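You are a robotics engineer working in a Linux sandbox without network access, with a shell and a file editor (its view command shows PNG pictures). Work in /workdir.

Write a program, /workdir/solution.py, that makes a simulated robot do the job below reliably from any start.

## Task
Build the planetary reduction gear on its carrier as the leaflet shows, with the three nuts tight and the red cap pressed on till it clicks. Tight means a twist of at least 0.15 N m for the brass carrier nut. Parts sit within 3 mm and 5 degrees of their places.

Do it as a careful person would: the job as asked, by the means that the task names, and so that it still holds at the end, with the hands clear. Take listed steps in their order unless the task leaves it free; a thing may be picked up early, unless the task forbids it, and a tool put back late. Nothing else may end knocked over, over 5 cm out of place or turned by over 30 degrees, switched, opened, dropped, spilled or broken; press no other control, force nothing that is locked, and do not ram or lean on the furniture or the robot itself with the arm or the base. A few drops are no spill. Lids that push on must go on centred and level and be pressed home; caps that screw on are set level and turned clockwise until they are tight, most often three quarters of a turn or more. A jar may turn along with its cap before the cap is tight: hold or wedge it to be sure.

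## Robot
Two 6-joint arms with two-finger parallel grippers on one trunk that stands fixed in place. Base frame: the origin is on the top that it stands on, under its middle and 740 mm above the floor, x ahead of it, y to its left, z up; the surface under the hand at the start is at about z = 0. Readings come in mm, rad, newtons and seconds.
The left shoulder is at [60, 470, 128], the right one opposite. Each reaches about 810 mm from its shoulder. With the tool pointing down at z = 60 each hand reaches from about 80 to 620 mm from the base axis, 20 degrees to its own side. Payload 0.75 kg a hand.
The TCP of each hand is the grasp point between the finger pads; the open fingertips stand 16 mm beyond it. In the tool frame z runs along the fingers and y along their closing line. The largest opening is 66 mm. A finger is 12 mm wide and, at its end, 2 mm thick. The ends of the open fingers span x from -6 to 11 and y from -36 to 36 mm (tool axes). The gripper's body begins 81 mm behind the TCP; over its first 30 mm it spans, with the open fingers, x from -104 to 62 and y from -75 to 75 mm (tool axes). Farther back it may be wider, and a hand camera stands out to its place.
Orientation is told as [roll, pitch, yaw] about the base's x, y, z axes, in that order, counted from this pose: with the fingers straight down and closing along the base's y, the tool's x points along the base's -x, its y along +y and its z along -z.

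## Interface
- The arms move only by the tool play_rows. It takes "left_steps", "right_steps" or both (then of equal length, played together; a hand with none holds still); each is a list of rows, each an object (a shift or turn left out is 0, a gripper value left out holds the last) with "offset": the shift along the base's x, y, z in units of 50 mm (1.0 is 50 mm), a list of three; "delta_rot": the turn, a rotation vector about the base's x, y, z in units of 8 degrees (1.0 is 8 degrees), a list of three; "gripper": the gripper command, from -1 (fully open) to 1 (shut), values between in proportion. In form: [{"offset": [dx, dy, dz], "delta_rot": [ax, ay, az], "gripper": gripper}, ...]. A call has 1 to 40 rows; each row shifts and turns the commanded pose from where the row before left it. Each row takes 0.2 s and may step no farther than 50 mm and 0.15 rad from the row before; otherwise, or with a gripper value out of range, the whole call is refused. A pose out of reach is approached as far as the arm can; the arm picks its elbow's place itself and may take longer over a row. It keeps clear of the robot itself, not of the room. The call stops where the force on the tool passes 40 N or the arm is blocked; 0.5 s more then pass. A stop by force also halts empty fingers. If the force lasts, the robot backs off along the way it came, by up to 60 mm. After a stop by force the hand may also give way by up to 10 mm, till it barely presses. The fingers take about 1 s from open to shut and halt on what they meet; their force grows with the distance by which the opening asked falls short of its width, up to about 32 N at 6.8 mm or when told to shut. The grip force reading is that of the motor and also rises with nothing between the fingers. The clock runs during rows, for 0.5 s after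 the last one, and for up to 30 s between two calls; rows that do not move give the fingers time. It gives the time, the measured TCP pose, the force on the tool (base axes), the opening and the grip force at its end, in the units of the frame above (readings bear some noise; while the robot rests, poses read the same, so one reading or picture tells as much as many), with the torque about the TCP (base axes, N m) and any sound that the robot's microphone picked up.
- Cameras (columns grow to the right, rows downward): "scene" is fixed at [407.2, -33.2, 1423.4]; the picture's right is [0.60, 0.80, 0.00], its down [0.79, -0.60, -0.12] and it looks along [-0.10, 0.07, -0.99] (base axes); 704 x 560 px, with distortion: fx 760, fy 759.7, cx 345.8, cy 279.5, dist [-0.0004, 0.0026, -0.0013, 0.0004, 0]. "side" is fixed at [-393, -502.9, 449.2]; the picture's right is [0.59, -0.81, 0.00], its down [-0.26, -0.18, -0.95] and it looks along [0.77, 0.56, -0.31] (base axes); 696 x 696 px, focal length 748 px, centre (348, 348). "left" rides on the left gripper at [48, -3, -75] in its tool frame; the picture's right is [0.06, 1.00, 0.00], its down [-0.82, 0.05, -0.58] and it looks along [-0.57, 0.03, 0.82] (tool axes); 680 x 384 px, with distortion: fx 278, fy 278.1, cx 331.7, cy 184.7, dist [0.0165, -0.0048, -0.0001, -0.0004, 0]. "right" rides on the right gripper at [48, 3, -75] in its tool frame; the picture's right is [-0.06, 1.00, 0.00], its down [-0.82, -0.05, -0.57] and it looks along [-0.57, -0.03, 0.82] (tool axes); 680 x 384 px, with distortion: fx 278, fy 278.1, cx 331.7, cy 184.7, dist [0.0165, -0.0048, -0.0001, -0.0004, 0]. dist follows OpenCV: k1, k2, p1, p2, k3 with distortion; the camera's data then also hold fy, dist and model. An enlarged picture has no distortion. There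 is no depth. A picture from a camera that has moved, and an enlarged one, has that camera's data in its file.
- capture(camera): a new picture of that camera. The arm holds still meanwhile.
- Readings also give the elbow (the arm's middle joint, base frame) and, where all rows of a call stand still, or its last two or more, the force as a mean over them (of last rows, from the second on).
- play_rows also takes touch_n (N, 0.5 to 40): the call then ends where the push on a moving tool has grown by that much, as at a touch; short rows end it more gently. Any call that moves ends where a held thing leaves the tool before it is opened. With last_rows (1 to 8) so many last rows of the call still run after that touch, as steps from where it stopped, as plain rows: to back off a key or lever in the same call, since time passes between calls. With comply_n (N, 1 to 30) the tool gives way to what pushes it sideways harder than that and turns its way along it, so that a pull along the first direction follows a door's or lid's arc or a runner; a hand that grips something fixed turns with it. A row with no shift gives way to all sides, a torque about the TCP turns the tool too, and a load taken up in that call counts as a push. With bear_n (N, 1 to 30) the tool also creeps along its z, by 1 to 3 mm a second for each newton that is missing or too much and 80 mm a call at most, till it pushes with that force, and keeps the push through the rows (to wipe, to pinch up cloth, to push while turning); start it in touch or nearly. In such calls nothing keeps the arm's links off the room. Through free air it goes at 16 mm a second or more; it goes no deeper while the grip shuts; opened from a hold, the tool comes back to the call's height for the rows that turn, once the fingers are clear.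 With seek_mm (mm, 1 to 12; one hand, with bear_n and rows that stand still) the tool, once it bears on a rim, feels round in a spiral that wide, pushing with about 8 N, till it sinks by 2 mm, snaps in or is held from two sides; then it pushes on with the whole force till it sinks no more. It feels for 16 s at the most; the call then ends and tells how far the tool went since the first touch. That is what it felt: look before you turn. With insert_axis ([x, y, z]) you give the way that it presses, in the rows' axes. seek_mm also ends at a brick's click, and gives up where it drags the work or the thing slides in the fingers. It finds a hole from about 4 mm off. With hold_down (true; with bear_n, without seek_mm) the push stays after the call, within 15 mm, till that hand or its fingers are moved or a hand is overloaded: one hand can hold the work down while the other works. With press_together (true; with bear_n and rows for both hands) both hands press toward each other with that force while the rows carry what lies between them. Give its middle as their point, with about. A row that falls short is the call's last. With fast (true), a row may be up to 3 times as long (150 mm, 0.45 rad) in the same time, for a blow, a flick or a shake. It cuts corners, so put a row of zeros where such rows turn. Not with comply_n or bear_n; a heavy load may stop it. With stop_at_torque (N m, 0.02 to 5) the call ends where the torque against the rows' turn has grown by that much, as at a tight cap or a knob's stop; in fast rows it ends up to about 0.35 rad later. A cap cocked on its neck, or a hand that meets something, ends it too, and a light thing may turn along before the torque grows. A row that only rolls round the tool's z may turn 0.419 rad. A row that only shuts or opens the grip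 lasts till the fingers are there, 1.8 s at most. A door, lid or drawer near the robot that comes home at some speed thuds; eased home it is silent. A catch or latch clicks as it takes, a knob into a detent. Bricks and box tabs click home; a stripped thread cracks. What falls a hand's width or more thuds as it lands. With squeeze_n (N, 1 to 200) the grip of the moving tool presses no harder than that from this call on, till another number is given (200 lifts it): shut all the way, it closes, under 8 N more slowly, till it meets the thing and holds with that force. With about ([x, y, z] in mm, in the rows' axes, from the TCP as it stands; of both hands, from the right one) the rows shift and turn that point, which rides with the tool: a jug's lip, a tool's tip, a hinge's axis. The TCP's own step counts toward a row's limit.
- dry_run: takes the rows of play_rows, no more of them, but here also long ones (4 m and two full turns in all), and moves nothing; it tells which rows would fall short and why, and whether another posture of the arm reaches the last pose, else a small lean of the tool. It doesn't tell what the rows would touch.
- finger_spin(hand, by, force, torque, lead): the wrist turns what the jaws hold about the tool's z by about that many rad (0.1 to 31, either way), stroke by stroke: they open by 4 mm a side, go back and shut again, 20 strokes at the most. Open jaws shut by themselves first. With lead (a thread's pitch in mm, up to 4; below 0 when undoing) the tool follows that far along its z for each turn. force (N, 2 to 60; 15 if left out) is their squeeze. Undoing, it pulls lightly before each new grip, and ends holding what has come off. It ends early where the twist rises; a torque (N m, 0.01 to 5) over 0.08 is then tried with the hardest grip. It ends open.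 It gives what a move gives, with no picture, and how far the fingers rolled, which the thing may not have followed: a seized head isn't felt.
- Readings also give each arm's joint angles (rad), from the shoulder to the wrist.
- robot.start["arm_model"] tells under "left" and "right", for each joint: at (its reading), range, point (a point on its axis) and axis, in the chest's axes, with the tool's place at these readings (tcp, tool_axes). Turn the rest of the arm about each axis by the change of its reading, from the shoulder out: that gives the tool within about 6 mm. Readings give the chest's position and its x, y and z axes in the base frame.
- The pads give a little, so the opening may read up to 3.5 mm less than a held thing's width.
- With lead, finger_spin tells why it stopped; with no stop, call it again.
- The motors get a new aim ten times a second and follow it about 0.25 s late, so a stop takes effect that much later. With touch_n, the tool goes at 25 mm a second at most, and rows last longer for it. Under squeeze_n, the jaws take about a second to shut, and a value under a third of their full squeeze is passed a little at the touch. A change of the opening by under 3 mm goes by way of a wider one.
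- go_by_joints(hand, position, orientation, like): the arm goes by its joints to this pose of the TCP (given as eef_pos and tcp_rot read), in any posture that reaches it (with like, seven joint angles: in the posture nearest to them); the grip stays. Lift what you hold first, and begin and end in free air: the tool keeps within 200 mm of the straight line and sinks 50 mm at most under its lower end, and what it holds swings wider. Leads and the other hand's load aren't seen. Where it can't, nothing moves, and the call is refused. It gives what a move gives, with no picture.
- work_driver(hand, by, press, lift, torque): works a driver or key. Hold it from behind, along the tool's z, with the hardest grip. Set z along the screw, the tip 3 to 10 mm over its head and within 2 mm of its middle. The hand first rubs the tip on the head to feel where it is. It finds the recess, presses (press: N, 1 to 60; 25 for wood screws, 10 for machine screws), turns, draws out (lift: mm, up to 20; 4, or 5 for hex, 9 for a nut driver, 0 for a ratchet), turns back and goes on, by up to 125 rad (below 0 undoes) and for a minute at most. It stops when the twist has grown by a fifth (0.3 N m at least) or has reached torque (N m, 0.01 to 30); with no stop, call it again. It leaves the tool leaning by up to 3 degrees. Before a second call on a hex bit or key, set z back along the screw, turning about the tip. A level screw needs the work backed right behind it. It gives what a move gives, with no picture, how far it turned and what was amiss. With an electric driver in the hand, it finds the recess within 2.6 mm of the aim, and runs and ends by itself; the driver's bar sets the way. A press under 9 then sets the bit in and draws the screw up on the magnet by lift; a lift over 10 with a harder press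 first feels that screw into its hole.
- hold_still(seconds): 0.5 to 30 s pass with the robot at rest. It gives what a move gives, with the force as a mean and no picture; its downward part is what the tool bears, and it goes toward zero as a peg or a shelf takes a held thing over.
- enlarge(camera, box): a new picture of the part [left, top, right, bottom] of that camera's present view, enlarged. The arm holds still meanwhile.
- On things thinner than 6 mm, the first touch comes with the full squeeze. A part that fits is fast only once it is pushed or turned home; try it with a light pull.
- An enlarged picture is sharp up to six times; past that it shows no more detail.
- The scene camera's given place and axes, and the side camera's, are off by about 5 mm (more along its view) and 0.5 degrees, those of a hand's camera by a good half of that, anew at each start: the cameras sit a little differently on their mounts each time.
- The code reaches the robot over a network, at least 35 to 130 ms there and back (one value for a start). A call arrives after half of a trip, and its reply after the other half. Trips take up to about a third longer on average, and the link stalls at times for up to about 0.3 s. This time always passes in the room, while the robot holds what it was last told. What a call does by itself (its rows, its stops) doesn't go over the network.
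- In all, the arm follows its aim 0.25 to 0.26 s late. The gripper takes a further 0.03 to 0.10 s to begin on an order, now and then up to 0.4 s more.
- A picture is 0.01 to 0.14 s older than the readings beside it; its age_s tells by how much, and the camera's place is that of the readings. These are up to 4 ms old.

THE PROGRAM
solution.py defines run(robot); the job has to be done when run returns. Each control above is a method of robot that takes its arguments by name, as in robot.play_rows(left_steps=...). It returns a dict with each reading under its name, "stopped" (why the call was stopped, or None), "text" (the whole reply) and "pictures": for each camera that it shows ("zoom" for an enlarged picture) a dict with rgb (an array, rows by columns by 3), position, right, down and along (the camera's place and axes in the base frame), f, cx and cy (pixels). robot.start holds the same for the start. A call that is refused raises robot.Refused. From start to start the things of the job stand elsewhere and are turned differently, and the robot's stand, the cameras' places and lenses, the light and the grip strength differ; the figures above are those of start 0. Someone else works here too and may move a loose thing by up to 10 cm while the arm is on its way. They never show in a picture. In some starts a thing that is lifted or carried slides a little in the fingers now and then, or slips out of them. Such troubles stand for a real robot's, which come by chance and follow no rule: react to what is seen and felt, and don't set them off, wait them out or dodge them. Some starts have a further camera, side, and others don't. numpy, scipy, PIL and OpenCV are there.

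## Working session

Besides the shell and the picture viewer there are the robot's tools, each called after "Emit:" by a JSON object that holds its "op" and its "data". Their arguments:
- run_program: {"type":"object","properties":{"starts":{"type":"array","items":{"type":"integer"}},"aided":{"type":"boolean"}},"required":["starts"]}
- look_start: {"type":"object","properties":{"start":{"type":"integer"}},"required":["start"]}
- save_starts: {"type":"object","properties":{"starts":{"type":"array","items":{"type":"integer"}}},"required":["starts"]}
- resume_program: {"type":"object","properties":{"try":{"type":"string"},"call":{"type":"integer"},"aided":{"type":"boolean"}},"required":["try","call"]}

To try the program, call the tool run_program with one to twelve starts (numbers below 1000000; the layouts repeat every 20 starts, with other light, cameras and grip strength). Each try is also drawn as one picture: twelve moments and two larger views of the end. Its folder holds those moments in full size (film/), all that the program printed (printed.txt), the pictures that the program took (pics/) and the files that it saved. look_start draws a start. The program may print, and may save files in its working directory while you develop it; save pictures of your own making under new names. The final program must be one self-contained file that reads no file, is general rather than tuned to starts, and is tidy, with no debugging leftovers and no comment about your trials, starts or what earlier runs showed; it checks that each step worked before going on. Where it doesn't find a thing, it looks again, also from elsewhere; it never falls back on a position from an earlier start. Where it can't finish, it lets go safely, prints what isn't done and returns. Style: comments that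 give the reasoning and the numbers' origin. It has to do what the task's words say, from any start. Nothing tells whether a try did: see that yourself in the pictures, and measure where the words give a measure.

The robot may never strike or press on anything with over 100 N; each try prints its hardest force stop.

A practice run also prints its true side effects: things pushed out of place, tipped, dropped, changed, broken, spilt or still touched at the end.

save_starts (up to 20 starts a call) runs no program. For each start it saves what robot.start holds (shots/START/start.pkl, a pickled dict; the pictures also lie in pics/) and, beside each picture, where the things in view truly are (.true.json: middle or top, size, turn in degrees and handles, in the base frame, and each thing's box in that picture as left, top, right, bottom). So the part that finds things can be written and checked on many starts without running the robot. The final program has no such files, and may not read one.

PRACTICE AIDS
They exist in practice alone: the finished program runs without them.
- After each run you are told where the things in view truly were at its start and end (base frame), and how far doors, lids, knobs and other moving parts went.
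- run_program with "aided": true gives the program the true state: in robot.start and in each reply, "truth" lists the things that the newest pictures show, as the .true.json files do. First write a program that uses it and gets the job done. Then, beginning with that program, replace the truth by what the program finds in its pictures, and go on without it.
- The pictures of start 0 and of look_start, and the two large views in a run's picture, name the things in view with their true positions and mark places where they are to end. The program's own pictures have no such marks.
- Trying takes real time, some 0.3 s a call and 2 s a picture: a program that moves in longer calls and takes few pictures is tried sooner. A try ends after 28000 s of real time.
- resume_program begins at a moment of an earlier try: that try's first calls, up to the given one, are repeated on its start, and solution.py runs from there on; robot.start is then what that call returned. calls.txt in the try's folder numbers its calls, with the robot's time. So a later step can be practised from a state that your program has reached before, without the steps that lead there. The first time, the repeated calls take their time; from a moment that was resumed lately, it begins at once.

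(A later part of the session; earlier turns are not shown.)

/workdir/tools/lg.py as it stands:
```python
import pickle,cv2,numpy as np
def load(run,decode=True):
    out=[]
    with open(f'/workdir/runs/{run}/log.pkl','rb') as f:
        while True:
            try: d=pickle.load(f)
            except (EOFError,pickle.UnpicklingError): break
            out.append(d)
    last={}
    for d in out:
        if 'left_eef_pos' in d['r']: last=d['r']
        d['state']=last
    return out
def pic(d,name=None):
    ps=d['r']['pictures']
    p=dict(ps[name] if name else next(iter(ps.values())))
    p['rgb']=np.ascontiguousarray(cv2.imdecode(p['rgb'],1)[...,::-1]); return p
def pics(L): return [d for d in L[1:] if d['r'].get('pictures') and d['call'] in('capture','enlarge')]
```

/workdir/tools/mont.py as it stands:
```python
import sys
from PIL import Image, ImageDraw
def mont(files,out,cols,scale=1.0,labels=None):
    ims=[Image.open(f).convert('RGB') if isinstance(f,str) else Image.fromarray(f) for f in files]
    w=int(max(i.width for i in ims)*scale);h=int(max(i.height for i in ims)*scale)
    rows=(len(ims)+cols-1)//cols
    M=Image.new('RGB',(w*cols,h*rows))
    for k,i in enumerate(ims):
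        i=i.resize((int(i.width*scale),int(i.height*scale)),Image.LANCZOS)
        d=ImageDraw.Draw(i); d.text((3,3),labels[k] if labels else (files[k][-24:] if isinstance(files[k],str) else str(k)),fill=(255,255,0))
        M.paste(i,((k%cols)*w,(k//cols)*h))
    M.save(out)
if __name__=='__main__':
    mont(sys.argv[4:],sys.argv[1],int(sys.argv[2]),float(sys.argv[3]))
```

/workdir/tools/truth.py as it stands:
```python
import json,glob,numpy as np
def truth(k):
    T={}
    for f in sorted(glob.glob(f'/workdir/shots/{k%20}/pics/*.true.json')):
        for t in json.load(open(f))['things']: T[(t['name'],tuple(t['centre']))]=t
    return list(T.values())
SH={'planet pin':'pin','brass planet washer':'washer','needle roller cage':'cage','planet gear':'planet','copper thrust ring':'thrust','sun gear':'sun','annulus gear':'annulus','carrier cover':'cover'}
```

View /workdir/start0/pics/000_scene.png

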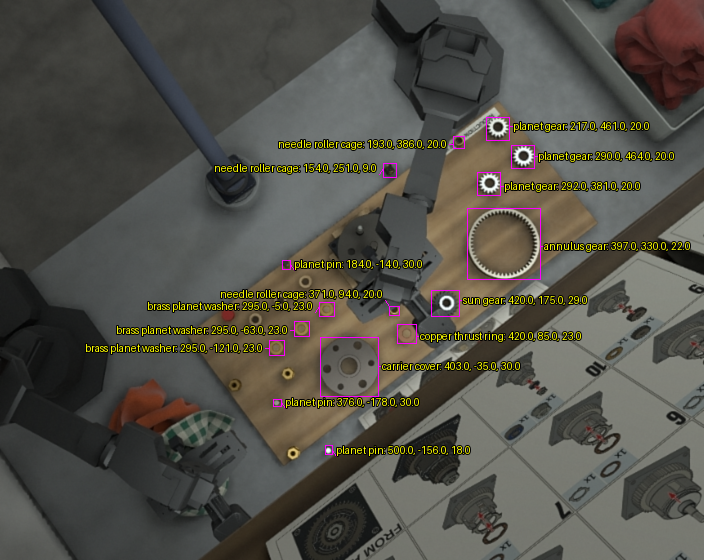

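View /workdir/start0/pics/000_side.png

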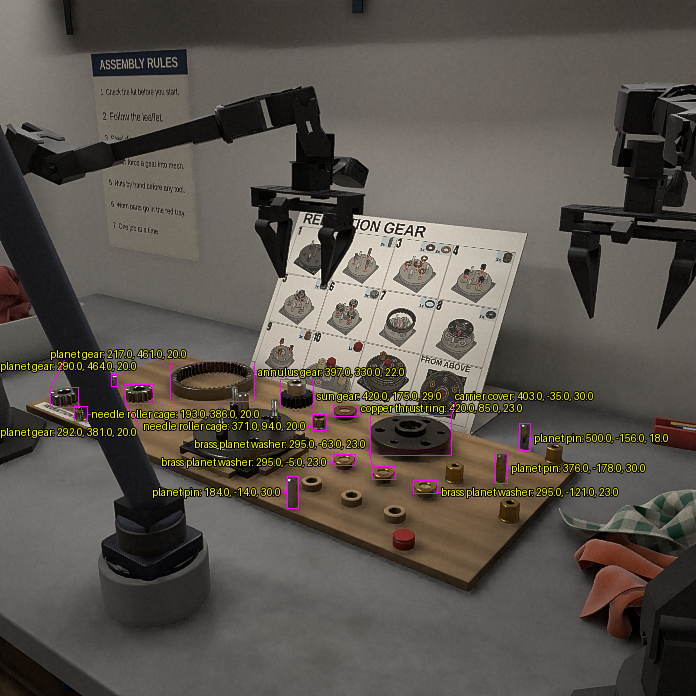

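```bash
cd /workdir && cat exp/harness.py exp/e1.py exp/e2.py
```

```text
import pickle
np.set_printoptions(precision=2,suppress=True,linewidth=200)
class H:
    def __init__(s,robot):
        s.robot=robot=_Rec(robot); s.L,s.R=s.arms=[Arm(robot,x) for x in('left','right')]; s.out=open('out.txt','w',buffering=1)
        import glob
        best=None
        for k in (4,24,44,64):
            st=pickle.load(open(f'/workdir/runs/008_start{k}/log.pkl','rb'))['r']
            d=np.abs(np.array(st['pictures']['scene']['position'])-robot.start['pictures']['scene']['position']).sum()
            if best is None or d<best[0]: best=(d,k)
        s.k=k=best[1]; S,errs,car=pickle.load(open(f'/workdir/runs/008_start{k}/cal.pkl','rb'))
        class F: pass
        SS=[]
        for side,q,T,cov,sc in S: f=F(); f.T,f.covariance=T,cov; SS.append((s.L if side=='left' else s.R,q,f))
        s.L.errors,s.R.errors=errs; s.car,_=calibrate(s.arms,SS,car); s.n=0
    def log(s,*a): print(s.robot.n,*a,file=s.out)
    def state(s,a,T=None,tag=''):
        s.log(tag,'err',(a.tool()[:3,3]-T[:3,3]) if T is not None else a.tool()[:3,3],'F',a.force,'w',a.width,'g',a.reply[a.side+'_grip_force'],a.reply['stopped'] or '',[l for l in a.reply['text'].split('\n') if 'sound' in l or 'heard' in l] or '')
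    def go(s,a,T,high=150):
        A=a.tool(); A1=A.copy(); A1[2,3]=max(A[2,3],high); B1=T.copy(); B1[2,3]=max(T[2,3],high)
        for M in (A1,B1):
            while a.solve(M)[2]<.45: M[:2,3]-=3*unit((M[:3,3]-a.shoulder)[:2])
        q1,q2,q3=a.solve(A1),a.solve(B1),a.solve(T); assert a.slack(q3)>0,(T,q3)
        p=(a.leg(a.q,q1,True,25) if A1[2,3]>A[2,3]+1 else [])+a.leg(q1,q2,False,40)+(a.leg(q2,q3,True,20) if B1[2,3]>T[2,3]+1 else [])
        a.follow(p); s.state(a,T,'go')
    def park(s,a): sg=1 if a is s.L else -1; s.go(a,pose([330,400*sg,230],about_z(-.3*sg)@DOWN),170)
    def shot(s,a,c,size,tag,items=()):
        s.robot.tag=tag; v=look(a,c,size); return v
    def save(s,v,items,tag):
        img=v.rgb.copy()
        for shape,T in items:
            for p in v.outline(shape,T)[2]: cv2.circle(img,tuple(np.round(p*16).astype(int)),8,(0,255,0),-1,cv2.LINE_AA,4)
        cv2.putText(img,tag,(5,375),0,.6,(255,255,0),1); cv2.imwrite(f'v{s.n:03d}.jpg',img[...,::-1]); s.n+=1
    def spot(s,a,kind,T,reach=6,tag='',free=False,size=None):
        v=s.shot(a,apply(T,[0,0,kind.height/2]),size or max(2*kind.radius,kind.height)+2*reach+12,kind.name+' '+tag); tries=[]
        for yaw in ([0] if not kind.turns else np.arange(-5,6)*.06 if kind is COVER else np.arange(-2,2)/4*2*np.pi/kind.turns):
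            C=inv(v.T)@T@pose(R=about_z(yaw)); sc,sh=v.slide(kind.shape,C,int(reach*v.f/C[2,3]),3); tries.append((sc.max(),shifted(v,C,sh[sc.argmax()])))
        tries.sort(key=lambda t:-t[0]); t=.15 if free else .004
        f=max((v.fit(kind.shape,C,[3,3,2 if free else .7,t,t,.1 if kind.turns else .001],8 if free else 6) for _,C in tries[:2]),key=lambda f:f.score)
        if free: f=v.fit(kind.shape,f.T,[3,3,2,t,t,.1 if kind.turns else .001],5)
        s.save(v,[(kind.shape,f.T)],kind.name+' '+tag); W=v.T@f.T
        s.log('spot',kind.name,tag,round(f.score,2),step_between(T,W)*[1,1,1,57,57,57],W[:3,3]); return W
    def grasp(s,kind,T,yaw,tilt=0,h=None,out=0,x=0):
        R=about_z(yaw)@about_y(tilt)@DOWN; p=apply(T,[0,0,kind.hold_height if h is None else h])+out*(about_z(yaw)@Y)
        return pose(p-R@(TIP+x*X),R)
    def up(s,T,d): T=T.copy(); T[2,3]+=d; return T
    def pick(s,a,kind,T,yaw,tilt=0,h=None,squeeze=20,out=0,lift=40,gap=12,x=0,phase=None):
        if a.opening<60: a.grip(66)
        s.go(a,s.up(s.grasp(kind,T,yaw,tilt,h,out),kind.height-kind.hold_height+45)); T=s.spot(a,kind,T,12,'before')
        T=pose(T[:3,3],about_z(heading(T[:,0]))) if abs(T[2,2])>.99 else T
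        if phase is not None: yaw+=wrap(heading(T[:,0])+phase-np.pi/2-yaw,2*np.pi/kind.turns)
        G=s.grasp(kind,T,yaw,tilt,h,out,x); a.grip(min(66,2*kind.hold_radius+gap))
        a.move(G,12); s.state(a,G,'down'); a.grip(0,squeeze_n=squeeze); s.state(a,G,'shut')
        hold=inv(a.tool())@T; a.load={COVER:5.5,ANNULUS:4.3,SUN:1.7,PLANET:.9}.get(kind,0); a.unsure(a.load*.5,0); a.move(s.up(G,lift),10); s.state(a,s.up(G,lift),'lifted')
        return inv(a.tool())@s.spot(a,kind,a.tool()@hold,4,'held',True)
    def put(s,a,kind,hold,T,over=30,press=2,gap=8,steps=None,high=170,carrier=False,keep=False,exact=False,extra=0):
        now=a.tool()@hold; turnby=heading(T[:3,3]-a.shoulder)-heading(now[:3,3]-a.shoulder)+extra
        if exact: turnby+=wrap(heading(T[:,0])-heading(now[:,0])-turnby,2*np.pi/kind.turns)
        G=pose(T[:3,3],about_z(turnby)@align(now[:3,2],Z)@now[:3,:3])@inv(hold); s.go(a,s.up(G,over),high)
        hold=inv(a.tool())@s.spot(a,kind,a.tool()@hold,3,'over',True)
        if carrier:
            v=s.shot(a,s.car[:3,3],150,'carrier'); v.hiders=[(kind.shape,inv(a.mount)@hold)]; f=v.fit(CARRIER,inv(v.T)@s.car,[1,1,.5,.002,.002,.003],5); s.save(v,[(CARRIER,f.T)],'carrier')
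            s.log('carrier',round(f.score,2),step_between(s.car,v.T@f.T)*[1,1,1,57,57,57]); T=v.T@f.T@inv(s.car)@T
        now=a.tool()@hold; spin=about_z(wrap(heading(T[:,0])-heading(now[:,0]),2*np.pi/kind.turns)) if exact else np.eye(3)
        G=pose(T[:3,3],spin@align(now[:3,2],Z)@now[:3,:3])@inv(hold)
        for z in (steps or [])+[-press]:
            a.follow(a.leg(a.q,a.solve(s.up(G,z)),True,4),free=False); s.state(a,s.up(G,z),f'put {z}')
        s.spot(a,kind,a.tool()@hold,3,'down',True)
        if keep: return
        a.load=0; a.lean=a.lean*0; a.send([a.command(a.q,a.lean)]*2); s.state(a,G,'relax')
        a.grip(min(66,a.width+gap)); s.state(a,G,'open'); a.move(s.up(G,60),10); a.grip(66)
        return s.spot(a,kind,T,5,'after',True)
def run(robot):
    h=H(robot); L,R=h.L,h.R; h.park(R); h.park(L)
    P=lambda x,y,z,a=0: pose([x,y,z],about_z(a*DEG))
    seat=lambda p,z: h.car@pose(p+z*Z)
    if h.k==4:
        hold=h.pick(R,PIN,P(355.7,-238.5,12),.7); T=h.put(R,PIN,hold,P(335,-5,12,40),high=130); h.park(R)
        hold=h.pick(L,PIN,T,-.9); h.put(L,PIN,hold,seat(PINS[0],-10)@P(0,0,0,-50),over=25,steps=[14,8,4,0,-3],press=6,carrier=True)
        hold=h.pick(L,CAGE,P(289.4,307.7,12),-.6); h.put(L,CAGE,hold,seat(PINS[0],0),over=45,steps=[30,22,15,8],press=1,carrier=True)
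    if h.k==24:
        hold=h.pick(L,ANNULUS,P(401.4,232.3,12,5.2),0,out=61,squeeze=200,lift=25)
        robot.hold_still(seconds=3); h.spot(L,ANNULUS,L.tool()@hold,4,'later',True)
        L.move(h.up(L.tool(),-25),5); h.state(L); L.grip(22); L.move(h.up(L.tool(),50),10); L.grip(66)
        hold=h.pick(L,PLANET,P(239,196.5,12,1.9),-(90-13.15)*DEG+45*DEG); h.put(L,PLANET,hold,P(330,170,12,1.9),high=110)
    if h.k==44:
        hold=h.pick(L,THRUST,P(417.7,31.2,21),-.9,tilt=-.1); T=h.put(L,THRUST,hold,P(370,130,14.5),high=130,press=0)
        T=pose([T[0,3],T[1,3],12]); hold=h.pick(L,THRUST,T,-.9,h=-1); h.put(L,THRUST,hold,seat(np.zeros(3),0)@P(0,0,0,0),over=62,steps=[54,46,42],press=-25,carrier=True)
    if h.k==64:
        hold=h.pick(L,COVER,P(398.7,-88.8,21,-.6),-1.0,tilt=-.5,h=13,squeeze=200,lift=25)
        h.put(L,COVER,hold,seat(np.zeros(3),19.6),over=36,steps=[26,20,14,8],press=3,carrier=True,high=190)
def run(robot):
    h=H(robot); L,R=h.L,h.R; robot=h.robot; h.park(R); h.park(L)
    P=lambda x,y,z,a=0: pose([x,y,z],about_z(a*DEG))
    seat=lambda p,z,a=0: h.car@pose(p+z*Z,about_z(a))
    def ferry(kind,T,yaw,to=P(345,-5,12),**k):
        hold=h.pick(R,kind,T,yaw,**k); T=h.put(R,kind,hold,to,high=130); h.park(R); return pose([T[0,3],T[1,3],to[2,3]],about_z(heading(T[:,0])))
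    def spin(**k):
        r=robot.finger_spin(hand='left',**k); h.log(k,r['text'][:900].replace('\n',' | ')); L.take_in(r); L.lose_aim(); L.opening=L.width; h.state(L)
    def nut(T,k,release):
        hold=h.pick(L,NUT,T,-.9,x=-3.4,phase=30*DEG,h=10)
        h.put(L,NUT,hold,seat(STUDS[k],29),over=24,steps=[16,12,9,6,3,0],press=3,carrier=True,keep=True)
        L.lean=L.lean*0; L.send([L.command(L.q,L.lean)]*2); h.state(L,None,'relax')
        if release: L.grip(27); h.spot(L,NUT,L.tool()@hold,4,'released',True)
        for by,tq in ((3,.2),(6,.2),(12,.2),(12,.25),(3,.3)):
            spin(by=by,force=15,torque=tq,lead=1.25); h.spot(L,NUT,L.tool()@hold,4,'spun',True)
        L.move(h.up(L.tool(),50),10); L.grip(66); h.spot(L,NUT,seat(STUDS[k],29),6,'end',True)
    if h.k==4:
        hold=h.pick(R,COVER,P(398.7,-88.8,21,-.6),.85,tilt=-.25,h=12,squeeze=200,lift=25)
        h.put(R,COVER,hold,seat(np.zeros(3),19.6),over=36,steps=[26,20,14,8],press=3,carrier=True,high=140,exact=True)
        T=ferry(NUT,P(132.6,-217.4,0,22),.6,phase=30*DEG); nut(T,0,False)
    if h.k==24:
        hold=h.pick(L,COVER,P(398.7,-88.8,21,-.6),-1.0+np.pi-.25,tilt=.42,h=13,squeeze=200,lift=25)
        h.put(L,COVER,hold,seat(np.zeros(3),19.6),over=36,steps=[26,20,14,8],press=3,carrier=True,high=140,exact=True); h.park(L)
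        T=ferry(NUT,P(132.6,-217.4,0,22),.6,phase=30*DEG); nut(T,0,True)
    if h.k==44:
        T=ferry(CAP,P(418.4,-269.1,12),.6)
        hold=h.pick(L,CAP,T,-.9); h.put(L,CAP,hold,seat(np.zeros(3),39),over=20,steps=[11,7,4,1,-2,-6,-10,-15,-20],press=25,carrier=True)
        for l in robot_texts(h): h.log(l)
    if h.k==64:
        T=ferry(PIN,P(355.7,-238.5,12),.7); hold=h.pick(L,PIN,T,-.9); h.put(L,PIN,hold,seat(PINS[0],-10),over=25,press=2,carrier=True)
        hold=h.pick(L,THRUST,P(417.7,31.2,21),-.9,tilt=-.1); h.put(L,THRUST,hold,seat(np.zeros(3),.5),over=60,press=-5,carrier=True,extra=-.6)
        hold=h.pick(L,WASHER,P(290.4,-57.9,21),-1.1,tilt=-.1); h.put(L,WASHER,hold,seat(PINS[0],.5),over=38,press=-5,carrier=True,extra=1)
        hold=h.pick(L,CAGE,P(289.4,307.7,12),-.6); h.put(L,CAGE,hold,seat(PINS[0],3.5),over=36,press=1,carrier=True,extra=1)
        T=P(419.1,121.4,12,-.5); h.go(L,viewpoint(L,T[:3,3],260,-.8)); T=h.spot(L,SUN,T,70,'find')
        hold=h.pick(L,SUN,pose([T[0,3],T[1,3],12],about_z(heading(T[:,0]))),-.8); S=h.put(L,SUN,hold,seat(np.zeros(3),3.5),over=56,steps=[40,20],press=1,carrier=True)
        a=heading(h.car[:,0]); fs=heading(S[:,0]); u=(fs-a)*20/2/np.pi; fp=a+np.pi+(.5-u)*2*np.pi/16
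        hold=h.pick(L,PLANET,P(239,196.5,12,1.9),-.3,phase=11.25*DEG); S=h.put(L,PLANET,hold,seat(PINS[0],3.5,fp-a),over=34,steps=[22,17,13,9,5],press=1,carrier=True,exact=True,extra=.6,gap=6)
        v=(heading(S[:,0])-a-np.pi)*16/2/np.pi; fa=a+(v+.5)*2*np.pi/52
        hold=h.pick(L,ANNULUS,P(401.4,232.3,12,5.2),0,out=61,squeeze=200,lift=25); h.put(L,ANNULUS,hold,seat(np.zeros(3),.5,fa-a),over=60,steps=[30,22,18,14,10,5],press=1,carrier=True,exact=True,extra=.5,gap=5)
def robot_texts(h):
    h.robot.f.flush(); f=open('log.pkl','rb'); out=[]
    while True:
        try: d=pickle.load(f)
        except EOFError: return out
        for l in d['r'].get('text','').split('\n'):
            if not any(l.startswith(x) for x in('left','right','clock','chest')) and d['call']=='play_rows': out.append(f"{d['n']} {l}")
```

```bash
cd /workdir && python - <<'E'
import sys; sys.path.insert(0,'tools')
from truth import *
print(truth(0)[0])
for k in range(20):
    print(k,' '.join('%s(%d,%d,%d)'%(SH.get(t['name'],t['name'])[:3],*t['centre']) for t in sorted(truth(k),key=lambda t:t['name'])))
E
```

```text
{'name': 'planet pin', 'centre': [500.0, -156.0, 18.0], 'size': [12.0, 12.0, 36.0], 'yaw': 43.0, 'tilt': 0, 'foot_top_z': [0.0, 36.0], 'box': [519, 423, 530, 450]}
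0 ann(397,330,22) was(295,-5,23) was(295,-63,23) was(295,-121,23) cov(403,-35,30) thr(420,85,23) cag(193,386,20) cag(371,94,20) cag(154,251,9) pla(290,464,20) pla(292,381,20) pla(217,461,20) pin(500,-156,18) pin(184,-14,30) pin(376,-178,30) sun(420,175,29)
1 ann(395,393,22) was(345,-55,23) was(345,-113,23) was(345,-171,23) cov(453,-85,30) thr(470,35,23) cag(463,189,20) cag(185,264,8) cag(345,218,20) pla(281,183,20) pla(260,308,20) pla(199,160,8) pin(235,258,30) pin(479,-314,6) pin(287,-214,30) sun(470,125,29)
2 ann(447,330,22) was(345,-5,23) was(345,-63,23) was(345,-121,23) cov(453,-35,30) thr(470,85,23) cag(262,334,20) cag(424,158,20) cag(478,141,20) pla(184,-31,8) pla(202,461,8) pla(277,509,16) pin(249,-231,30) pin(199,-166,18) pin(206,-90,6) sun(213,277,25)
3 ann(447,330,22) was(345,-5,23) was(345,-63,23) was(345,-121,23) cov(453,-35,30) thr(470,85,23) cag(280,413,20) cag(368,227,20) cag(403,59,20) pla(250,508,17) pla(220,377,18) pla(213,289,15) pin(459,-216,30) pin(325,-191,30) pin(564,-109,18) sun(455,171,29)
4 ann(401,236,22) was(295,-55,23) was(295,-113,23) was(295,-171,23) cov(403,-85,30) thr(420,35,23) cag(288,310,20) cag(328,388,20) cag(403,345,20) pla(158,215,14) pla(163,310,15) pla(239,198,20) pin(362,-235,30) pin(355,-270,30) pin(512,-171,18) sun(420,125,29)
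5 ann(397,330,22) was(295,-5,23) was(295,-63,23) was(295,-121,23) cov(403,-35,30) thr(420,85,23) cag(215,482,20) cag(192,447,20) cag(235,284,20) pla(143,202,8) pla(271,369,20) pla(420,171,20) pin(259,21,30) pin(168,48,18) pin(164,-197,18) sun(324,445,29)
6 ann(447,280,22) was(345,-55,23) was(345,-113,23) was(345,-171,23) cov(453,-85,30) thr(470,35,23) cag(510,155,20) cag(364,412,20) cag(205,289,8) pla(230,450,17) pla(327,332,20) pla(456,386,20) pin(204,-230,6) pin(182,-102,18) pin(195,114,18) sun(255,221,29)
7 ann(397,280,22) was(295,-55,23) was(295,-113,23) was(295,-171,23) cov(403,-85,30) thr(420,35,23) cag(212,428,20) cag(358,142,20) cag(334,422,20) pla(264,258,20) pla(190,276,20) pla(168,197,17) pin(202,-316,18) pin(155,73,18) pin(199,-133,30) sun(435,170,29)
8 ann(447,330,22) was(345,-5,23) was(345,-63,23) was(345,-121,23) cov(453,-35,30) thr(470,85,23) cag(500,238,20) cag(205,163,8) cag(291,496,20) pla(409,462,20) pla(234,459,20) pla(335,432,20) pin(202,50,18) pin(255,-148,30) pin(363,-177,30) sun(198,101,17)
9 ann(440,289,22) was(345,-5,23) was(345,-63,23) was(345,-121,23) cov(453,-35,30) thr(470,85,23) cag(418,194,20) cag(258,390,20) cag(305,490,20) pla(212,387,15) pla(203,323,8) pla(236,479,20) pin(450,-258,6) pin(235,-225,30) pin(197,93,6) sun(470,175,29)
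10 ann(447,330,22) was(345,-5,23) was(345,-63,23) was(345,-121,23) cov(453,-35,30) thr(470,85,23) cag(253,327,20) cag(315,453,20) cag(255,432,20) pla(196,306,8) pla(192,374,8) pla(425,431,20) pin(226,-23,30) pin(214,198,18) pin(225,-254,18) sun(434,220,29)
11 ann(447,330,22) was(345,-5,23) was(345,-63,23) was(345,-121,23) cov(453,-35,30) thr(470,85,23) cag(263,353,20) cag(211,316,9) cag(435,457,20) pla(199,237,8) pla(342,474,20) pla(261,498,20) pin(453,-221,30) pin(190,66,6) pin(268,-225,30) sun(279,255,29)
12 ann(397,280,22) was(295,-55,23) was(295,-113,23) was(295,-171,23) cov(403,-85,30) thr(420,35,23) cag(220,358,20) cag(363,37,20) cag(297,280,20) pla(322,386,20) pla(198,455,18) pla(136,86,8) pin(257,-252,30) pin(135,-115,18) pin(328,-105,30) sun(375,117,29)
13 ann(397,280,22) was(295,-55,23) was(295,-113,23) was(295,-171,23) cov(403,-85,30) thr(420,35,23) cag(197,-14,20) cag(339,175,20) cag(185,313,20) pla(136,73,8) pla(301,401,20) pla(239,319,20) pin(464,-212,30) pin(185,202,30) pin(422,-180,30) sun(435,139,29)
14 ann(447,330,22) was(345,-5,23) was(345,-63,23) was(345,-121,23) cov(453,-35,30) thr(470,85,23) cag(417,458,20) cag(251,492,20) cag(210,79,8) pla(312,274,20) pla(346,447,20) pla(204,438,8) pin(191,305,18) pin(208,134,6) pin(547,-131,18) sun(498,188,29)
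15 ann(447,330,22) was(345,-5,23) was(345,-63,23) was(345,-121,23) cov(453,-35,30) thr(470,85,23) cag(207,162,8) cag(213,404,8) cag(202,284,8) pla(342,489,20) pla(342,279,20) pla(236,497,20) pin(430,-228,30) pin(194,77,18) pin(203,41,18) sun(446,219,29)
16 ann(424,375,22) was(295,-55,23) was(295,-113,23) was(295,-171,23) cov(403,-85,30) thr(420,35,23) cag(160,363,8) cag(308,222,20) cag(412,174,20) pla(207,425,20) pla(153,117,8) pla(167,225,17) pin(359,212,30) pin(200,-74,30) pin(252,-20,30) sun(390,93,29)
17 ann(447,330,22) was(345,-5,23) was(345,-63,23) was(345,-121,23) cov(453,-35,30) thr(470,85,23) cag(401,191,20) cag(353,466,20) cag(214,478,8) pla(181,255,8) pla(194,368,8) pla(268,257,20) pin(280,-192,30) pin(452,-111,30) pin(513,-190,30) sun(341,374,29)
18 ann(447,330,22) was(345,-5,23) was(345,-63,23) was(345,-121,23) cov(453,-35,30) thr(470,85,23) cag(418,151,20) cag(357,433,20) cag(235,302,20) pla(198,105,8) pla(223,495,17) pla(233,366,20) pin(308,-35,30) pin(506,56,30) pin(322,-247,18) sun(470,175,29)
19 ann(447,280,22) was(345,-55,23) was(345,-113,23) was(345,-171,23) cov(453,-85,30) thr(470,35,23) cag(181,197,8) cag(189,3,8) cag(401,119,20) pla(193,107,8) pla(388,408,20) pla(308,392,20) pin(547,-162,18) pin(411,-280,30) pin(206,-35,6) sun(470,125,29)
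```

```bash
cd /workdir && grep -h "carrier\|over\|held\|after\|down " runs/010_start*/out.txt | grep -v " down err" | cut -c1-150 | head -90; cat runs/011_start24/out.txt | cut -c1-170 | tail -75
```

```text
4 spot cover before 0.87 [ 0.61  0.67 -0.65  0.07  0.22  0.08] [399.32 -88.14  20.35]
9 spot cover held 0.84 [-0.1   0.02  0.06  0.   -0.27 -3.3 ] [399.88 -89.61  41.33]
11 spot cover over 0.78 [-0.33  0.56 -3.01  1.75  1.49 -0.4 ] [260.22  77.89 101.14]
12 carrier 0.68 [0.1  0.58 0.25 0.07 0.03 0.02]
18 spot cover down 0.79 [-1.33  2.88  2.02  3.3   1.48  0.03] [257.05  78.93  63.58]
23 spot cover after 0.75 [-1.41  0.05  1.25 -0.08  0.32 -0.02] [256.91  78.73  62.14]
31 spot nut held 0.71 [-0.74 -0.89  0.54  0.05  0.76  0.4 ] [ 132.72 -218.03   41.58]
33 spot nut over 0.64 [-0.16  0.06  0.31  0.08  0.14 -0.39] [346.6   -6.82  38.71]
35 spot nut down 0.62 [ 0.5  -0.1  -0.5  -0.1  -0.38  0.53] [346.48  -3.97  11.81]
40 spot nut after 0.72 [ 0.92  2.22 -0.45 -0.11  0.35  4.4 ] [345.92  -2.78  11.55]
48 spot nut held 0.62 [ 0.12  1.22  1.03  0.57  0.43 -0.73] [345.09  -1.21  55.04]
50 spot nut over 0.63 [ 0.36 -0.42 -0.44 -0.72 -0.6  -0.98] [279.57 113.42  92.1 ]
51 carrier 0.37 [ 0.25 -0.13  0.15  0.03  0.01 -0.13]
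59 spot nut down 0.64 [-0.66  1.24  4.12  0.98  0.24 -0.08] [279.24 112.94  77.36]
4 spot cover before 0.71 [-0.26 -0.77 -0.73 -0.33  0.21  0.12] [398.43 -89.56  20.27]
9 spot cover held 0.6 [-0.03 -0.43 -0.2  -0.3   0.25 -0.08] [399.2  -89.26  41.99]
11 spot cover over 0.73 [ 0.02  0.09 -0.06  0.08 -0.05 -0.1 ] [258.74  77.34 100.51]
12 carrier 0.56 [-0.07 -0.67  0.11 -0.02 -0.07  0.05]
18 spot cover down 0.68 [-0.59 -1.17  0.56 -3.13  1.27 -1.47] [259.94  83.06  83.01]
23 spot cover after 0.19 [ -0.85   1.87   6.95 -10.46   7.03  -9.64] [257.07  78.99  67.7 ]
30 spot nut held 0.68 [-0.53 -1.18  0.52  0.22  0.78  0.08] [ 131.98 -219.72   39.25]
32 spot nut over 0.59 [-0.08  0.   -0.06  0.1   0.35  0.32] [345.96  -5.34  41.46]
34 spot nut down 0.54 [ 0.6  -0.07 -0.35 -0.22 -1.17 -0.59] [346.4  -5.1  12.2]
39 spot nut after 0.61 [ 1.89 -0.61 -1.35 -0.23 -2.58  3.21] [346.89  -5.61  10.65]
47 spot nut held 0.61 [0.35 0.92 1.33 0.37 0.76 0.04] [345.52  -3.61  52.77]
49 spot nut over 0.62 [ 0.43 -0.61 -0.63 -0.98 -0.64 -0.2 ] [281.56 113.17  92.85]
50 carrier 0.29 [ 0.12  0.08  0.08 -0.03  0.02 -0.24]
58 spot nut down 0.6 [-0.35  0.6   3.78  1.47  0.99 -0.59] [281.48 111.7   91.64]
9 spot cap held 0.58 [ 1.23 -2.14  0.22 -0.16 -0.13  0.  ] [ 421.04 -269.67   52.01]
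11 spot cap over 0.58 [ 0.    0.01 -0.17  0.01  0.12  0.  ] [345.51  -4.69  40.89]
13 spot cap down 0.51 [-0.04  0.   -0.02 -0.01  0.13  0.  ] [346.12  -6.38  11.42]
18 spot cap after 0.82 [ 1.3  -1.2  -0.61  0.2   0.12  0.  ] [346.3   -6.2   11.39]
26 spot cap held 0.78 [ 1.15  1.15  0.46 -0.04 -0.22  0.  ] [347.28  -5.33  50.51]
28 spot cap over 0.66 [-0.07  0.08  0.15  0.04  0.13 -0.  ] [258.42  77.52  99.74]
29 carrier 0.75 [ 0.13  0.13  0.14  0.03 -0.03  0.04]
40 spot cap down 0.23 [ 1.62 -1.77  0.56 -1.76  3.38  0.01] [261.71  74.46  67.19]
45 spot cap after 0.87 [-0.08 -0.12 -0.48  0.   -0.04 -0.03] [258.54  77.94  79.7 ]
9 spot pin held 0.72 [ 1.67 -2.63  0.53 -0.27 -1.26  0.  ] [ 357.54 -239.95   49.41]
11 spot pin over 0.68 [-0.03  0.09 -0.45 -0.    0.31  0.  ] [346.38  -8.82  35.69]
13 spot pin down 0.43 [-0.95 -0.31  0.6  -0.19  1.18  0.  ] [344.64  -6.77  11.63]
18 spot pin after 0.66 [-0.86 -1.89  0.27 -0.5   1.02  0.  ] [344.14  -6.89  12.27]
26 spot pin held 0.65 [ 2.28  1.64  0.21  0.06 -0.14 -0.  ] [346.17  -5.19  50.56]
28 spot pin over 0.67 [ 0.15 -0.14 -0.76  0.18  0.17 -0.  ] [299.39  76.31  54.93]
29 carrier 0.65 [ 0.19 -0.02 -0.12  0.   -0.04 -0.04]
31 spot pin down 0.56 [ 1.65 -1.61 -1.36 -1.56 -1.87  0.01] [300.72  75.34  29.63]
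36 spot pin after 0.8 [ 0.33 -1.17  0.66 -1.91 -1.03 -0.  ] [299.01  76.07  31.61]
43 spot thrust ring held 0.7 [1.24 1.22 0.12 0.05 0.3  0.  ] [417.23  32.16  61.31]
45 spot thrust ring over 0.59 [ 0.01 -0.01 -0.05  0.02 -0.37 -0.  ] [257.06  78.34 100.45]
46 carrier 0.7 [ 0.1   0.42 -0.31 -0.02  0.01 -0.05]
48 spot thrust ring down 0.42 [-0.08  0.07  0.06  0.12  0.57  0.  ] [257.49  78.82  46.96]
53 spot thrust ring after 0.56 [-0.23 -0.38  0.12 -0.25 -0.14 -0.  ] [257.86  77.75  41.34]
60 spot washer held 0.73 [-0.16  0.08  0.32  0.48 -0.24 -0.  ] [292.09 -57.9   59.89]
62 spot washer over 0.77 [ 0.04 -0.08 -0.22 -0.59  0.11 -0.  ] [298.05  76.91  80.21]
63 carrier 0.76 [ 0.16  0.26  0.33 -0.07 -0.05  0.04]
65 spot washer down 0.49 [-0.06  0.09  0.08  0.49  0.19 -0.  ] [297.78  76.69  45.95]
70 spot washer after 0.67 [-0.51 -0.81 -0.25  0.17 -0.4  -0.  ] [298.14  76.77  41.66]
77 spot cage held 0.77 [-0.39  0.17 -0.48 -0.05 -0.33  0.  ] [290.58 306.78  53.47]
79 spot cage over 0.66 [-0.03  0.04  0.16  0.03 -0.02  0.  ] [297.76  77.27  80.09]
80 carrier 0.74 [ 0.11  0.25 -0.1  -0.08 -0.08  0.05]
82 spot cage down 0.43 [ 0.45 -0.19 -0.44 -0.24 -0.87 -0.  ] [299.57  76.89  44.46]
87 spot cage after 0.72 [ 0.55 -0.9   0.3  -0.   -0.73 -0.  ] [299.14  76.67  44.8 ]
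96 spot sun held 0.54 [-0.73  0.41  0.13  0.1   0.41 -0.24] [417.84 121.84  51.98]
98 spot sun over 0.6 [-0.26  0.42  0.1   0.6   0.3   0.9 ] [257.12  78.39 101.53]
99 carrier 0.64 [-0.23  0.12 -0.08  0.05  0.05 -0.  ]
103 spot sun down 0.5 [-1.37  0.94  0.25  1.77  2.52 -1.75] [257.    79.41  46.22]
108 spot sun after 0.72 [-0.01  0.37  0.83 -0.11 -0.24 -0.57] [257.77  78.2   45.28]
115 spot planet held 0.84 [ 0.13 -0.93 -0.51  0.41  0.15  0.26] [239.87 196.19  51.96]
117 spot planet over 0.74 [ 0.11 -0.06 -0.01 -0.35 -0.09  0.01] [298.02  76.7   79.57]
118 carrier 0.67 [ 0.08  0.19  0.06  0.01 -0.05  0.07]
125 spot planet down 0.18 [ 1.15  0.32 -1.1   1.81 -3.22 -0.64] [302.33  77.15  51.42]
130 spot planet after 0.92 [-0.79  1.31  0.39 -0.06 -0.49  0.85] [299.6   76.4   45.02]
137 spot annulus held 0.67 [ 0.24  0.45 -1.69  1.37  0.07  0.14] [401.32 233.64  36.33]
139 spot annulus over 0.66 [-0.23  0.08  0.34  0.03  0.33 -0.06] [258.25  76.48 104.45]
140 carrier 0.58 [ 0.46  0.03  0.07 -0.01 -0.1  -0.05]
148 spot annulus down 0.58 [-0.17 -0.43  1.18 -1.09  0.64  0.12] [259.31  76.64  43.95]
153 spot annulus after 0.72 [ 0.45  0.69 -0.06  0.2   0.    0.33] [259.02  77.13  41.54]
57    q5 -2.708 aim -2.713 M [-0.09, -0.01, -0.07] clock 187.3
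58 rolled err [277.72 111.94  99.69] F [-2.5  3.8  5.3] w 18.1 g 32.1  
58    q5 -1.421 aim -1.413 M [-0.01, -0.09, 0.08] clock 189.5
59 rolled err [278.08 113.72  99.32] F [-1.3  4.   6.5] w 18.1 g 31.7  
59    q5 -0.12 aim -0.113 M [-0.09, 0.05, 0.1] clock 191.7
60 rolled err [280.07 113.88  98.94] F [0.2 2.2 6.4] w 18.1 g 31.4  
60    q5 1.174 aim 1.187 M [0.04, 0.02, 0.08] clock 193.9
61 rolled err [280.51 112.17  98.74] F [0.5 1.9 4. ] w 18.1 g 32.5  
61    q5 2.476 aim 2.487 M [-0.06, -0.05, 0.08] clock 196.1
63 open err [279.18 111.09  98.22] F [ 1.25 -0.73  2.92] w 34.1 g 0.1  
63    q5 2.462 aim 2.457 M [0.08, 0.02, -0.04] clock 198.1
66 spot nut stroke 5 0.69 [ -0.3    0.22  -1.13   0.05   0.4  -45.  ] [279.29 112.88  71.89]
66 phase -15.303760148847545
67 down err [ 0.15  0.68 -0.85] F [ 0.1 -1.3  3.2] w 34.1 g 0.1  
68 shut err [ 0.15  1.   -0.98] F [-0.14 -0.93  3.29] w 20.2 g 31.3  
69 pressed err [279.54 113.89  96.91] F [-0.5 -0.6  8.7] w 20.2 g 32.1  
69    q5 -2.501 aim -2.497 M [0.11, -0.02, 0.09] clock 207.0
70 rolled err [279.99 112.79  96.49] F [ 0.8 -3.8  3.3] w 18.1 g 31.8  
70    q5 -1.207 aim -1.197 M [0.19, 0.15, 0.08] clock 209.2
71 rolled err [279.48 112.29  96.29] F [-0.3 -2.1  2.2] w 18.1 g 31.1  
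71    q5 0.09 aim 0.103 M [-0.01, -0.11, 0.08] clock 211.4
72 rolled err [278.69 112.49  95.79] F [ 0.8 -2.8  5.1] w 18.1 g 31.3  
72    q5 1.392 aim 1.403 M [0.02, 0.17, 0.13] clock 213.6
73 rolled err [278.62 113.3   95.69] F [-0.4 -0.8  3.8] w 18.1 g 31.6  
73    q5 2.689 aim 2.703 M [0.2, -0.06, 0.1] clock 215.8
75 open err [278.83 113.69  95.3 ] F [-0.34  0.83  1.34] w 34.1 g 0.1  
75    q5 2.672 aim 2.673 M [-0.09, -0.01, -0.04] clock 217.8
78 spot nut stroke 6 0.65 [  0.03  -0.2   -0.67   0.46   0.12 -15.35] [279.09 112.93  71.23]
78 phase -12.082433041635733
79 down err [ 0.14  0.23 -0.59] F [ 1.7 -1.   1.7] w 34.1 g 0.0  
80 shut err [ 0.04  0.48 -1.94] F [0.23 0.74 0.75] w 17.9 g 31.6  
81 pressed err [279.13 113.41  95.18] F [0.5 0.4 7. ] w 17.9 g 31.9  
81    q5 -2.364 aim -2.37 M [0.06, 0.07, -0.04] clock 226.9
82 rolled err [279.81 112.89  95.  ] F [ 0.2 -0.9  3.9] w 17.9 g 31.9  
82    q5 -1.085 aim -1.07 M [0.03, 0.17, 0.14] clock 229.1
83 rolled err [279.39 112.08  94.8 ] F [-0.6 -0.8  2. ] w 17.9 g 32.2  
83    q5 0.222 aim 0.23 M [-0.24, 0.0, 0.09] clock 231.3
84 rolled err [278.4  112.29  94.5 ] F [ 1.5 -0.2  4.7] w 17.9 g 32.3  
84    q5 1.519 aim 1.53 M [-0.21, 0.01, 0.12] clock 233.5
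85 rolled err [278.52 113.19  94.41] F [0.  0.5 5.5] w 18.1 g 31.6  
85    q5 2.826 aim 2.83 M [-0.07, -0.16, 0.07] clock 235.7
87 open err [278.32 113.11  93.99] F [0.56 0.19 2.6 ] w 33.9 g 0.1  
87    q5 2.8 aim 2.8 M [0.08, 0.02, 0.01] clock 237.7
90 spot nut stroke 7 0.68 [ -0.16  -0.05  -1.34   0.4   -0.22 -12.56] [278.96 113.05  69.88]
90 phase 14.661348335520692
91 down err [-0.14  0.28  0.5 ] F [ 0.6 -1.1  1.4] w 34.1 g 0.1  
92 shut err [0.26 0.5  0.17] F [-0.49 -0.57  2.92] w 19.8 g 32.4  
93 pressed err [279.22 113.55  96.05] F [-0.4  1.6  5.4] w 19.8 g 31.8  
93    q5 -2.677 aim -2.671 M [0.08, -0.05, 0.05] clock 246.8
94 rolled err [280.09 113.05  95.93] F [-0.9 -0.3  4.1] w 18.1 g 32.2  
94    q5 -1.393 aim -1.371 M [0.06, 0.04, 0.34] clock 249.0
95 rolled err [274.32 119.61  95.46] F [-6.8  6.8 11.5] w 17.2 g 31.6  
95    q5 -0.099 aim -0.071 M [0.31, 0.01, 0.7] clock 251.2
96 rolled err [286.09 126.68  96.15] F [-1.1  1.2 -0.8] w 0.0 g 24.3 stopped in row 7 (left hand): the held thing left the tool; the commanded pose is now the measured on
96    q5 0.883 aim 0.883 M [-0.04, -0.08, -0.08] clock 253.2
97 rolled err [287.79 126.85  95.97] F [ 2.9 -4.9  2.3] w 0.0 g 24.8  
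97    q5 2.164 aim 2.183 M [0.06, 0.06, 0.09] clock 255.3
99 open err [288.36 142.45  96.8 ] F [-4.07 12.38  7.38] w 30.8 g 0.0  
99    q5 2.144 aim 2.153 M [-0.05, 0.11, -0.23] clock 257.7
102 spot nut stroke 8 0.58 [  0.12  -0.41  -0.67   1.37   1.33 -34.77] [279.15 112.67  69.21]
102 phase 18.738917261898198
103 down err [ 0.37  0.26 -0.25] F [-2.7  5.7 -0.4] w 34.1 g 0.1  
104 shut err [ 0.56 -0.15 -0.15] F [-2.5   4.76 -0.04] w 20.5 g 32.2  
105 pressed err [279.7  112.61  94.97] F [ 0.7 -0.5  9.1] w 20.5 g 32.0  
105    q5 -2.574 aim -2.58 M [0.24, 0.06, -0.17] clock 267.1
106 rolled err [263.06 110.31  91.85] F [-7.5  4.   7.3] w 0.0 g 24.9  
106    q5 -1.281 aim -1.28 M [0.15, 0.14, 0.11] clock 269.3
107 rolled err [262.52 112.04  92.04] F [-0.5  1.1  0.1] w 0.0 g 24.9 stopped in row 3 (left hand): the held thing left the tool; the commanded pose is now the measured o
107    q5 -1.054 aim -1.054 M [0.01, 0.0, -0.05] clock 270.4
108 rolled err [262.53 119.    92.02] F [-1.3  7.3  6.5] w 0.0 g 24.8  
108    q5 0.22 aim 0.246 M [0.06, 0.07, 0.17] clock 272.6
109 rolled err [260.97 119.83  92.3 ] F [-7.5 12.6  7.8] w 0.0 g 25.0  
109    q5 1.52 aim 1.546 M [-0.16, -0.13, 0.3] clock 274.8
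111 open err [253.98 130.35  94.41] F [-10.21  17.93  10.73] w 19.5 g 0.1 stopped in row 1 (left hand): the force on the tool passed its limit at 52 N (the readings are f
111    q5 1.495 aim 1.495 M [0.02, 0.06, -0.03] clock 277.0
```

```bash
cd /workdir && ls runs/010_start64 runs/010_start4 | head -150 | tr '\n' ' '; python - <<'E'
import sys; sys.path.insert(0,'tools')
from lg import *
L=load('010_start44')
print(L[0]['r']['arm_model']['left']['range'])
for d in L:
    if d['call']=='enlarge': print(list(d['r'].keys()), d['r']['text'][:300]); break
for d in L:
    if 'heard' in d['r'].get('text',''): print(d['n'], d['r']['text'], list(d['r'].keys()))
E
```

```text
runs/010_start4: calls.txt film film.png log.pkl out.txt pics printed.txt solution.py v000.jpg v001.jpg v002.jpg v003.jpg v004.jpg v005.jpg v006.jpg v007.jpg v008.jpg v009.jpg v010.jpg v011.jpg v012.jpg v013.jpg v014.jpg v015.jpg v016.jpg v017.jpg v018.jpg v019.jpg v020.jpg v021.jpg  runs/010_start64: calls.txt film film.png log.pkl out.txt pics printed.txt solution.py v000.jpg v001.jpg v002.jpg v003.jpg v004.jpg v005.jpg v006.jpg v007.jpg v008.jpg v009.jpg v010.jpg v011.jpg v012.jpg v013.jpg v014.jpg v015.jpg v016.jpg v017.jpg v018.jpg v019.jpg v020.jpg v021.jpg v022.jpg v023.jpg v024.jpg v025.jpg v026.jpg v027.jpg v028.jpg v029.jpg v030.jpg v031.jpg v032.jpg v033.jpg v034.jpg v035.jpg v036.jpg v037.jpg v038.jpg v039.jpg v040.jpg v041.jpg v042.jpg v043.jpg v044.jpg v045.jpg v046.jpg v047.jpg [[-3.05433, 3.05433], [-1.81514, 1.22173], [0.0, 0.0], [0.03491, 3.10669], [-3.05433, 3.05433], [-1.8326, 2.19911], [-3.05433, 3.05433]]
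['stopped', 'text', '3.14 times; it has an f, cx and cy of its own', 'pictures'] 3.14 times; it has an f, cx and cy of its own
35 clock: 59.9
left_eef_pos: [262.2, 81.5, 95.6]
left_tcp_rot: [-0.026, 0.012, -0.881]
left_contact_force: [-0.2, 1.2, 14.7]
left_wrist_torque: [0.24, 0.06, -0.03]
left_grip_width: 21.8
left_grip_force: 18.7
left_joint angles: [1.079, 0.335, 0.0, 1.562, 0.03, 1.251, 0.188]
left_elbow: [133.1, 333.2, 391.9]
right_eef_pos: [337.0, -395.0, 230.8]
right_tcp_rot: [-0.007, -0.049, 0.337]
right_contact_force: [0.6, 0.8, 0.3]
right_wrist_torque: [-0.02, 0.01, 0.0]
right_grip_width: 66.0
right_grip_force: 0.1
right_joint angles: [0.267, -0.271, 0.0, 1.85, -0.003, 1.513, -0.07]
right_elbow: [38.1, -476.0, 432.9]
left joints allow a turn about the tool's z of: [3.142, -2.793]
chest position: [0.1, -0.1, 128.1]
chest axes: [[1.0, 0.0, 0.0001], [0.0, 1.0, 0.0], [-0.0001, 0.0, 1.0]]
heard: snap ['stopped', 'text', 'clock', 'left_eef_pos', 'left_tcp_rot', 'left_contact_force', 'left_wrist_torque', 'left_grip_width', 'left_grip_force', 'left_joint angles', 'left_elbow', 'right_eef_pos', 'right_tcp_rot', 'right_contact_force', 'right_wrist_torque', 'right_grip_width', 'right_grip_force', 'right_joint angles', 'right_elbow', "left joints allow a turn about the tool's z of", 'chest position', 'chest axes', 'heard', 'pictures']
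```

```bash
cd /workdir && python tools/mont.py view/a.png 3 0.62 runs/010_start4/v001.jpg runs/010_start4/v002.jpg runs/010_start4/v003.jpg runs/010_start64/v012.jpg runs/010_start64/v018.jpg runs/010_start64/v037.jpg runs/010_start64/v038.jpg runs/010_start64/v039.jpg runs/010_start64/v045.jpg; ls runs/010_start4/film; tail -5 runs/011_start24/printed.txt
```

```text
00_0s.png
01_15s.png
02_21s.png
03_33s.png
04_45s.png
05_51s.png
06_64s.png
07_69s.png
08_80s.png
09_91s.png
10_114s.png
11_127s.png
['stopped', 'text', 'clock', 'left_eef_pos', 'left_tcp_rot', 'left_contact_force', 'left_wrist_torque', 'left_grip_width', 'left_grip_force', 'left_joint angles', 'left_elbow', 'right_eef_pos', 'right_tcp_rot', 'right_contact_force', 'right_wrist_torque', 'right_grip_width', 'right_grip_force', 'right_joint angles', 'right_elbow', 'chest position', 'chest axes', '3.09 times; it has an f, cx and cy of its own', 'pictures', 'arm_model']
```

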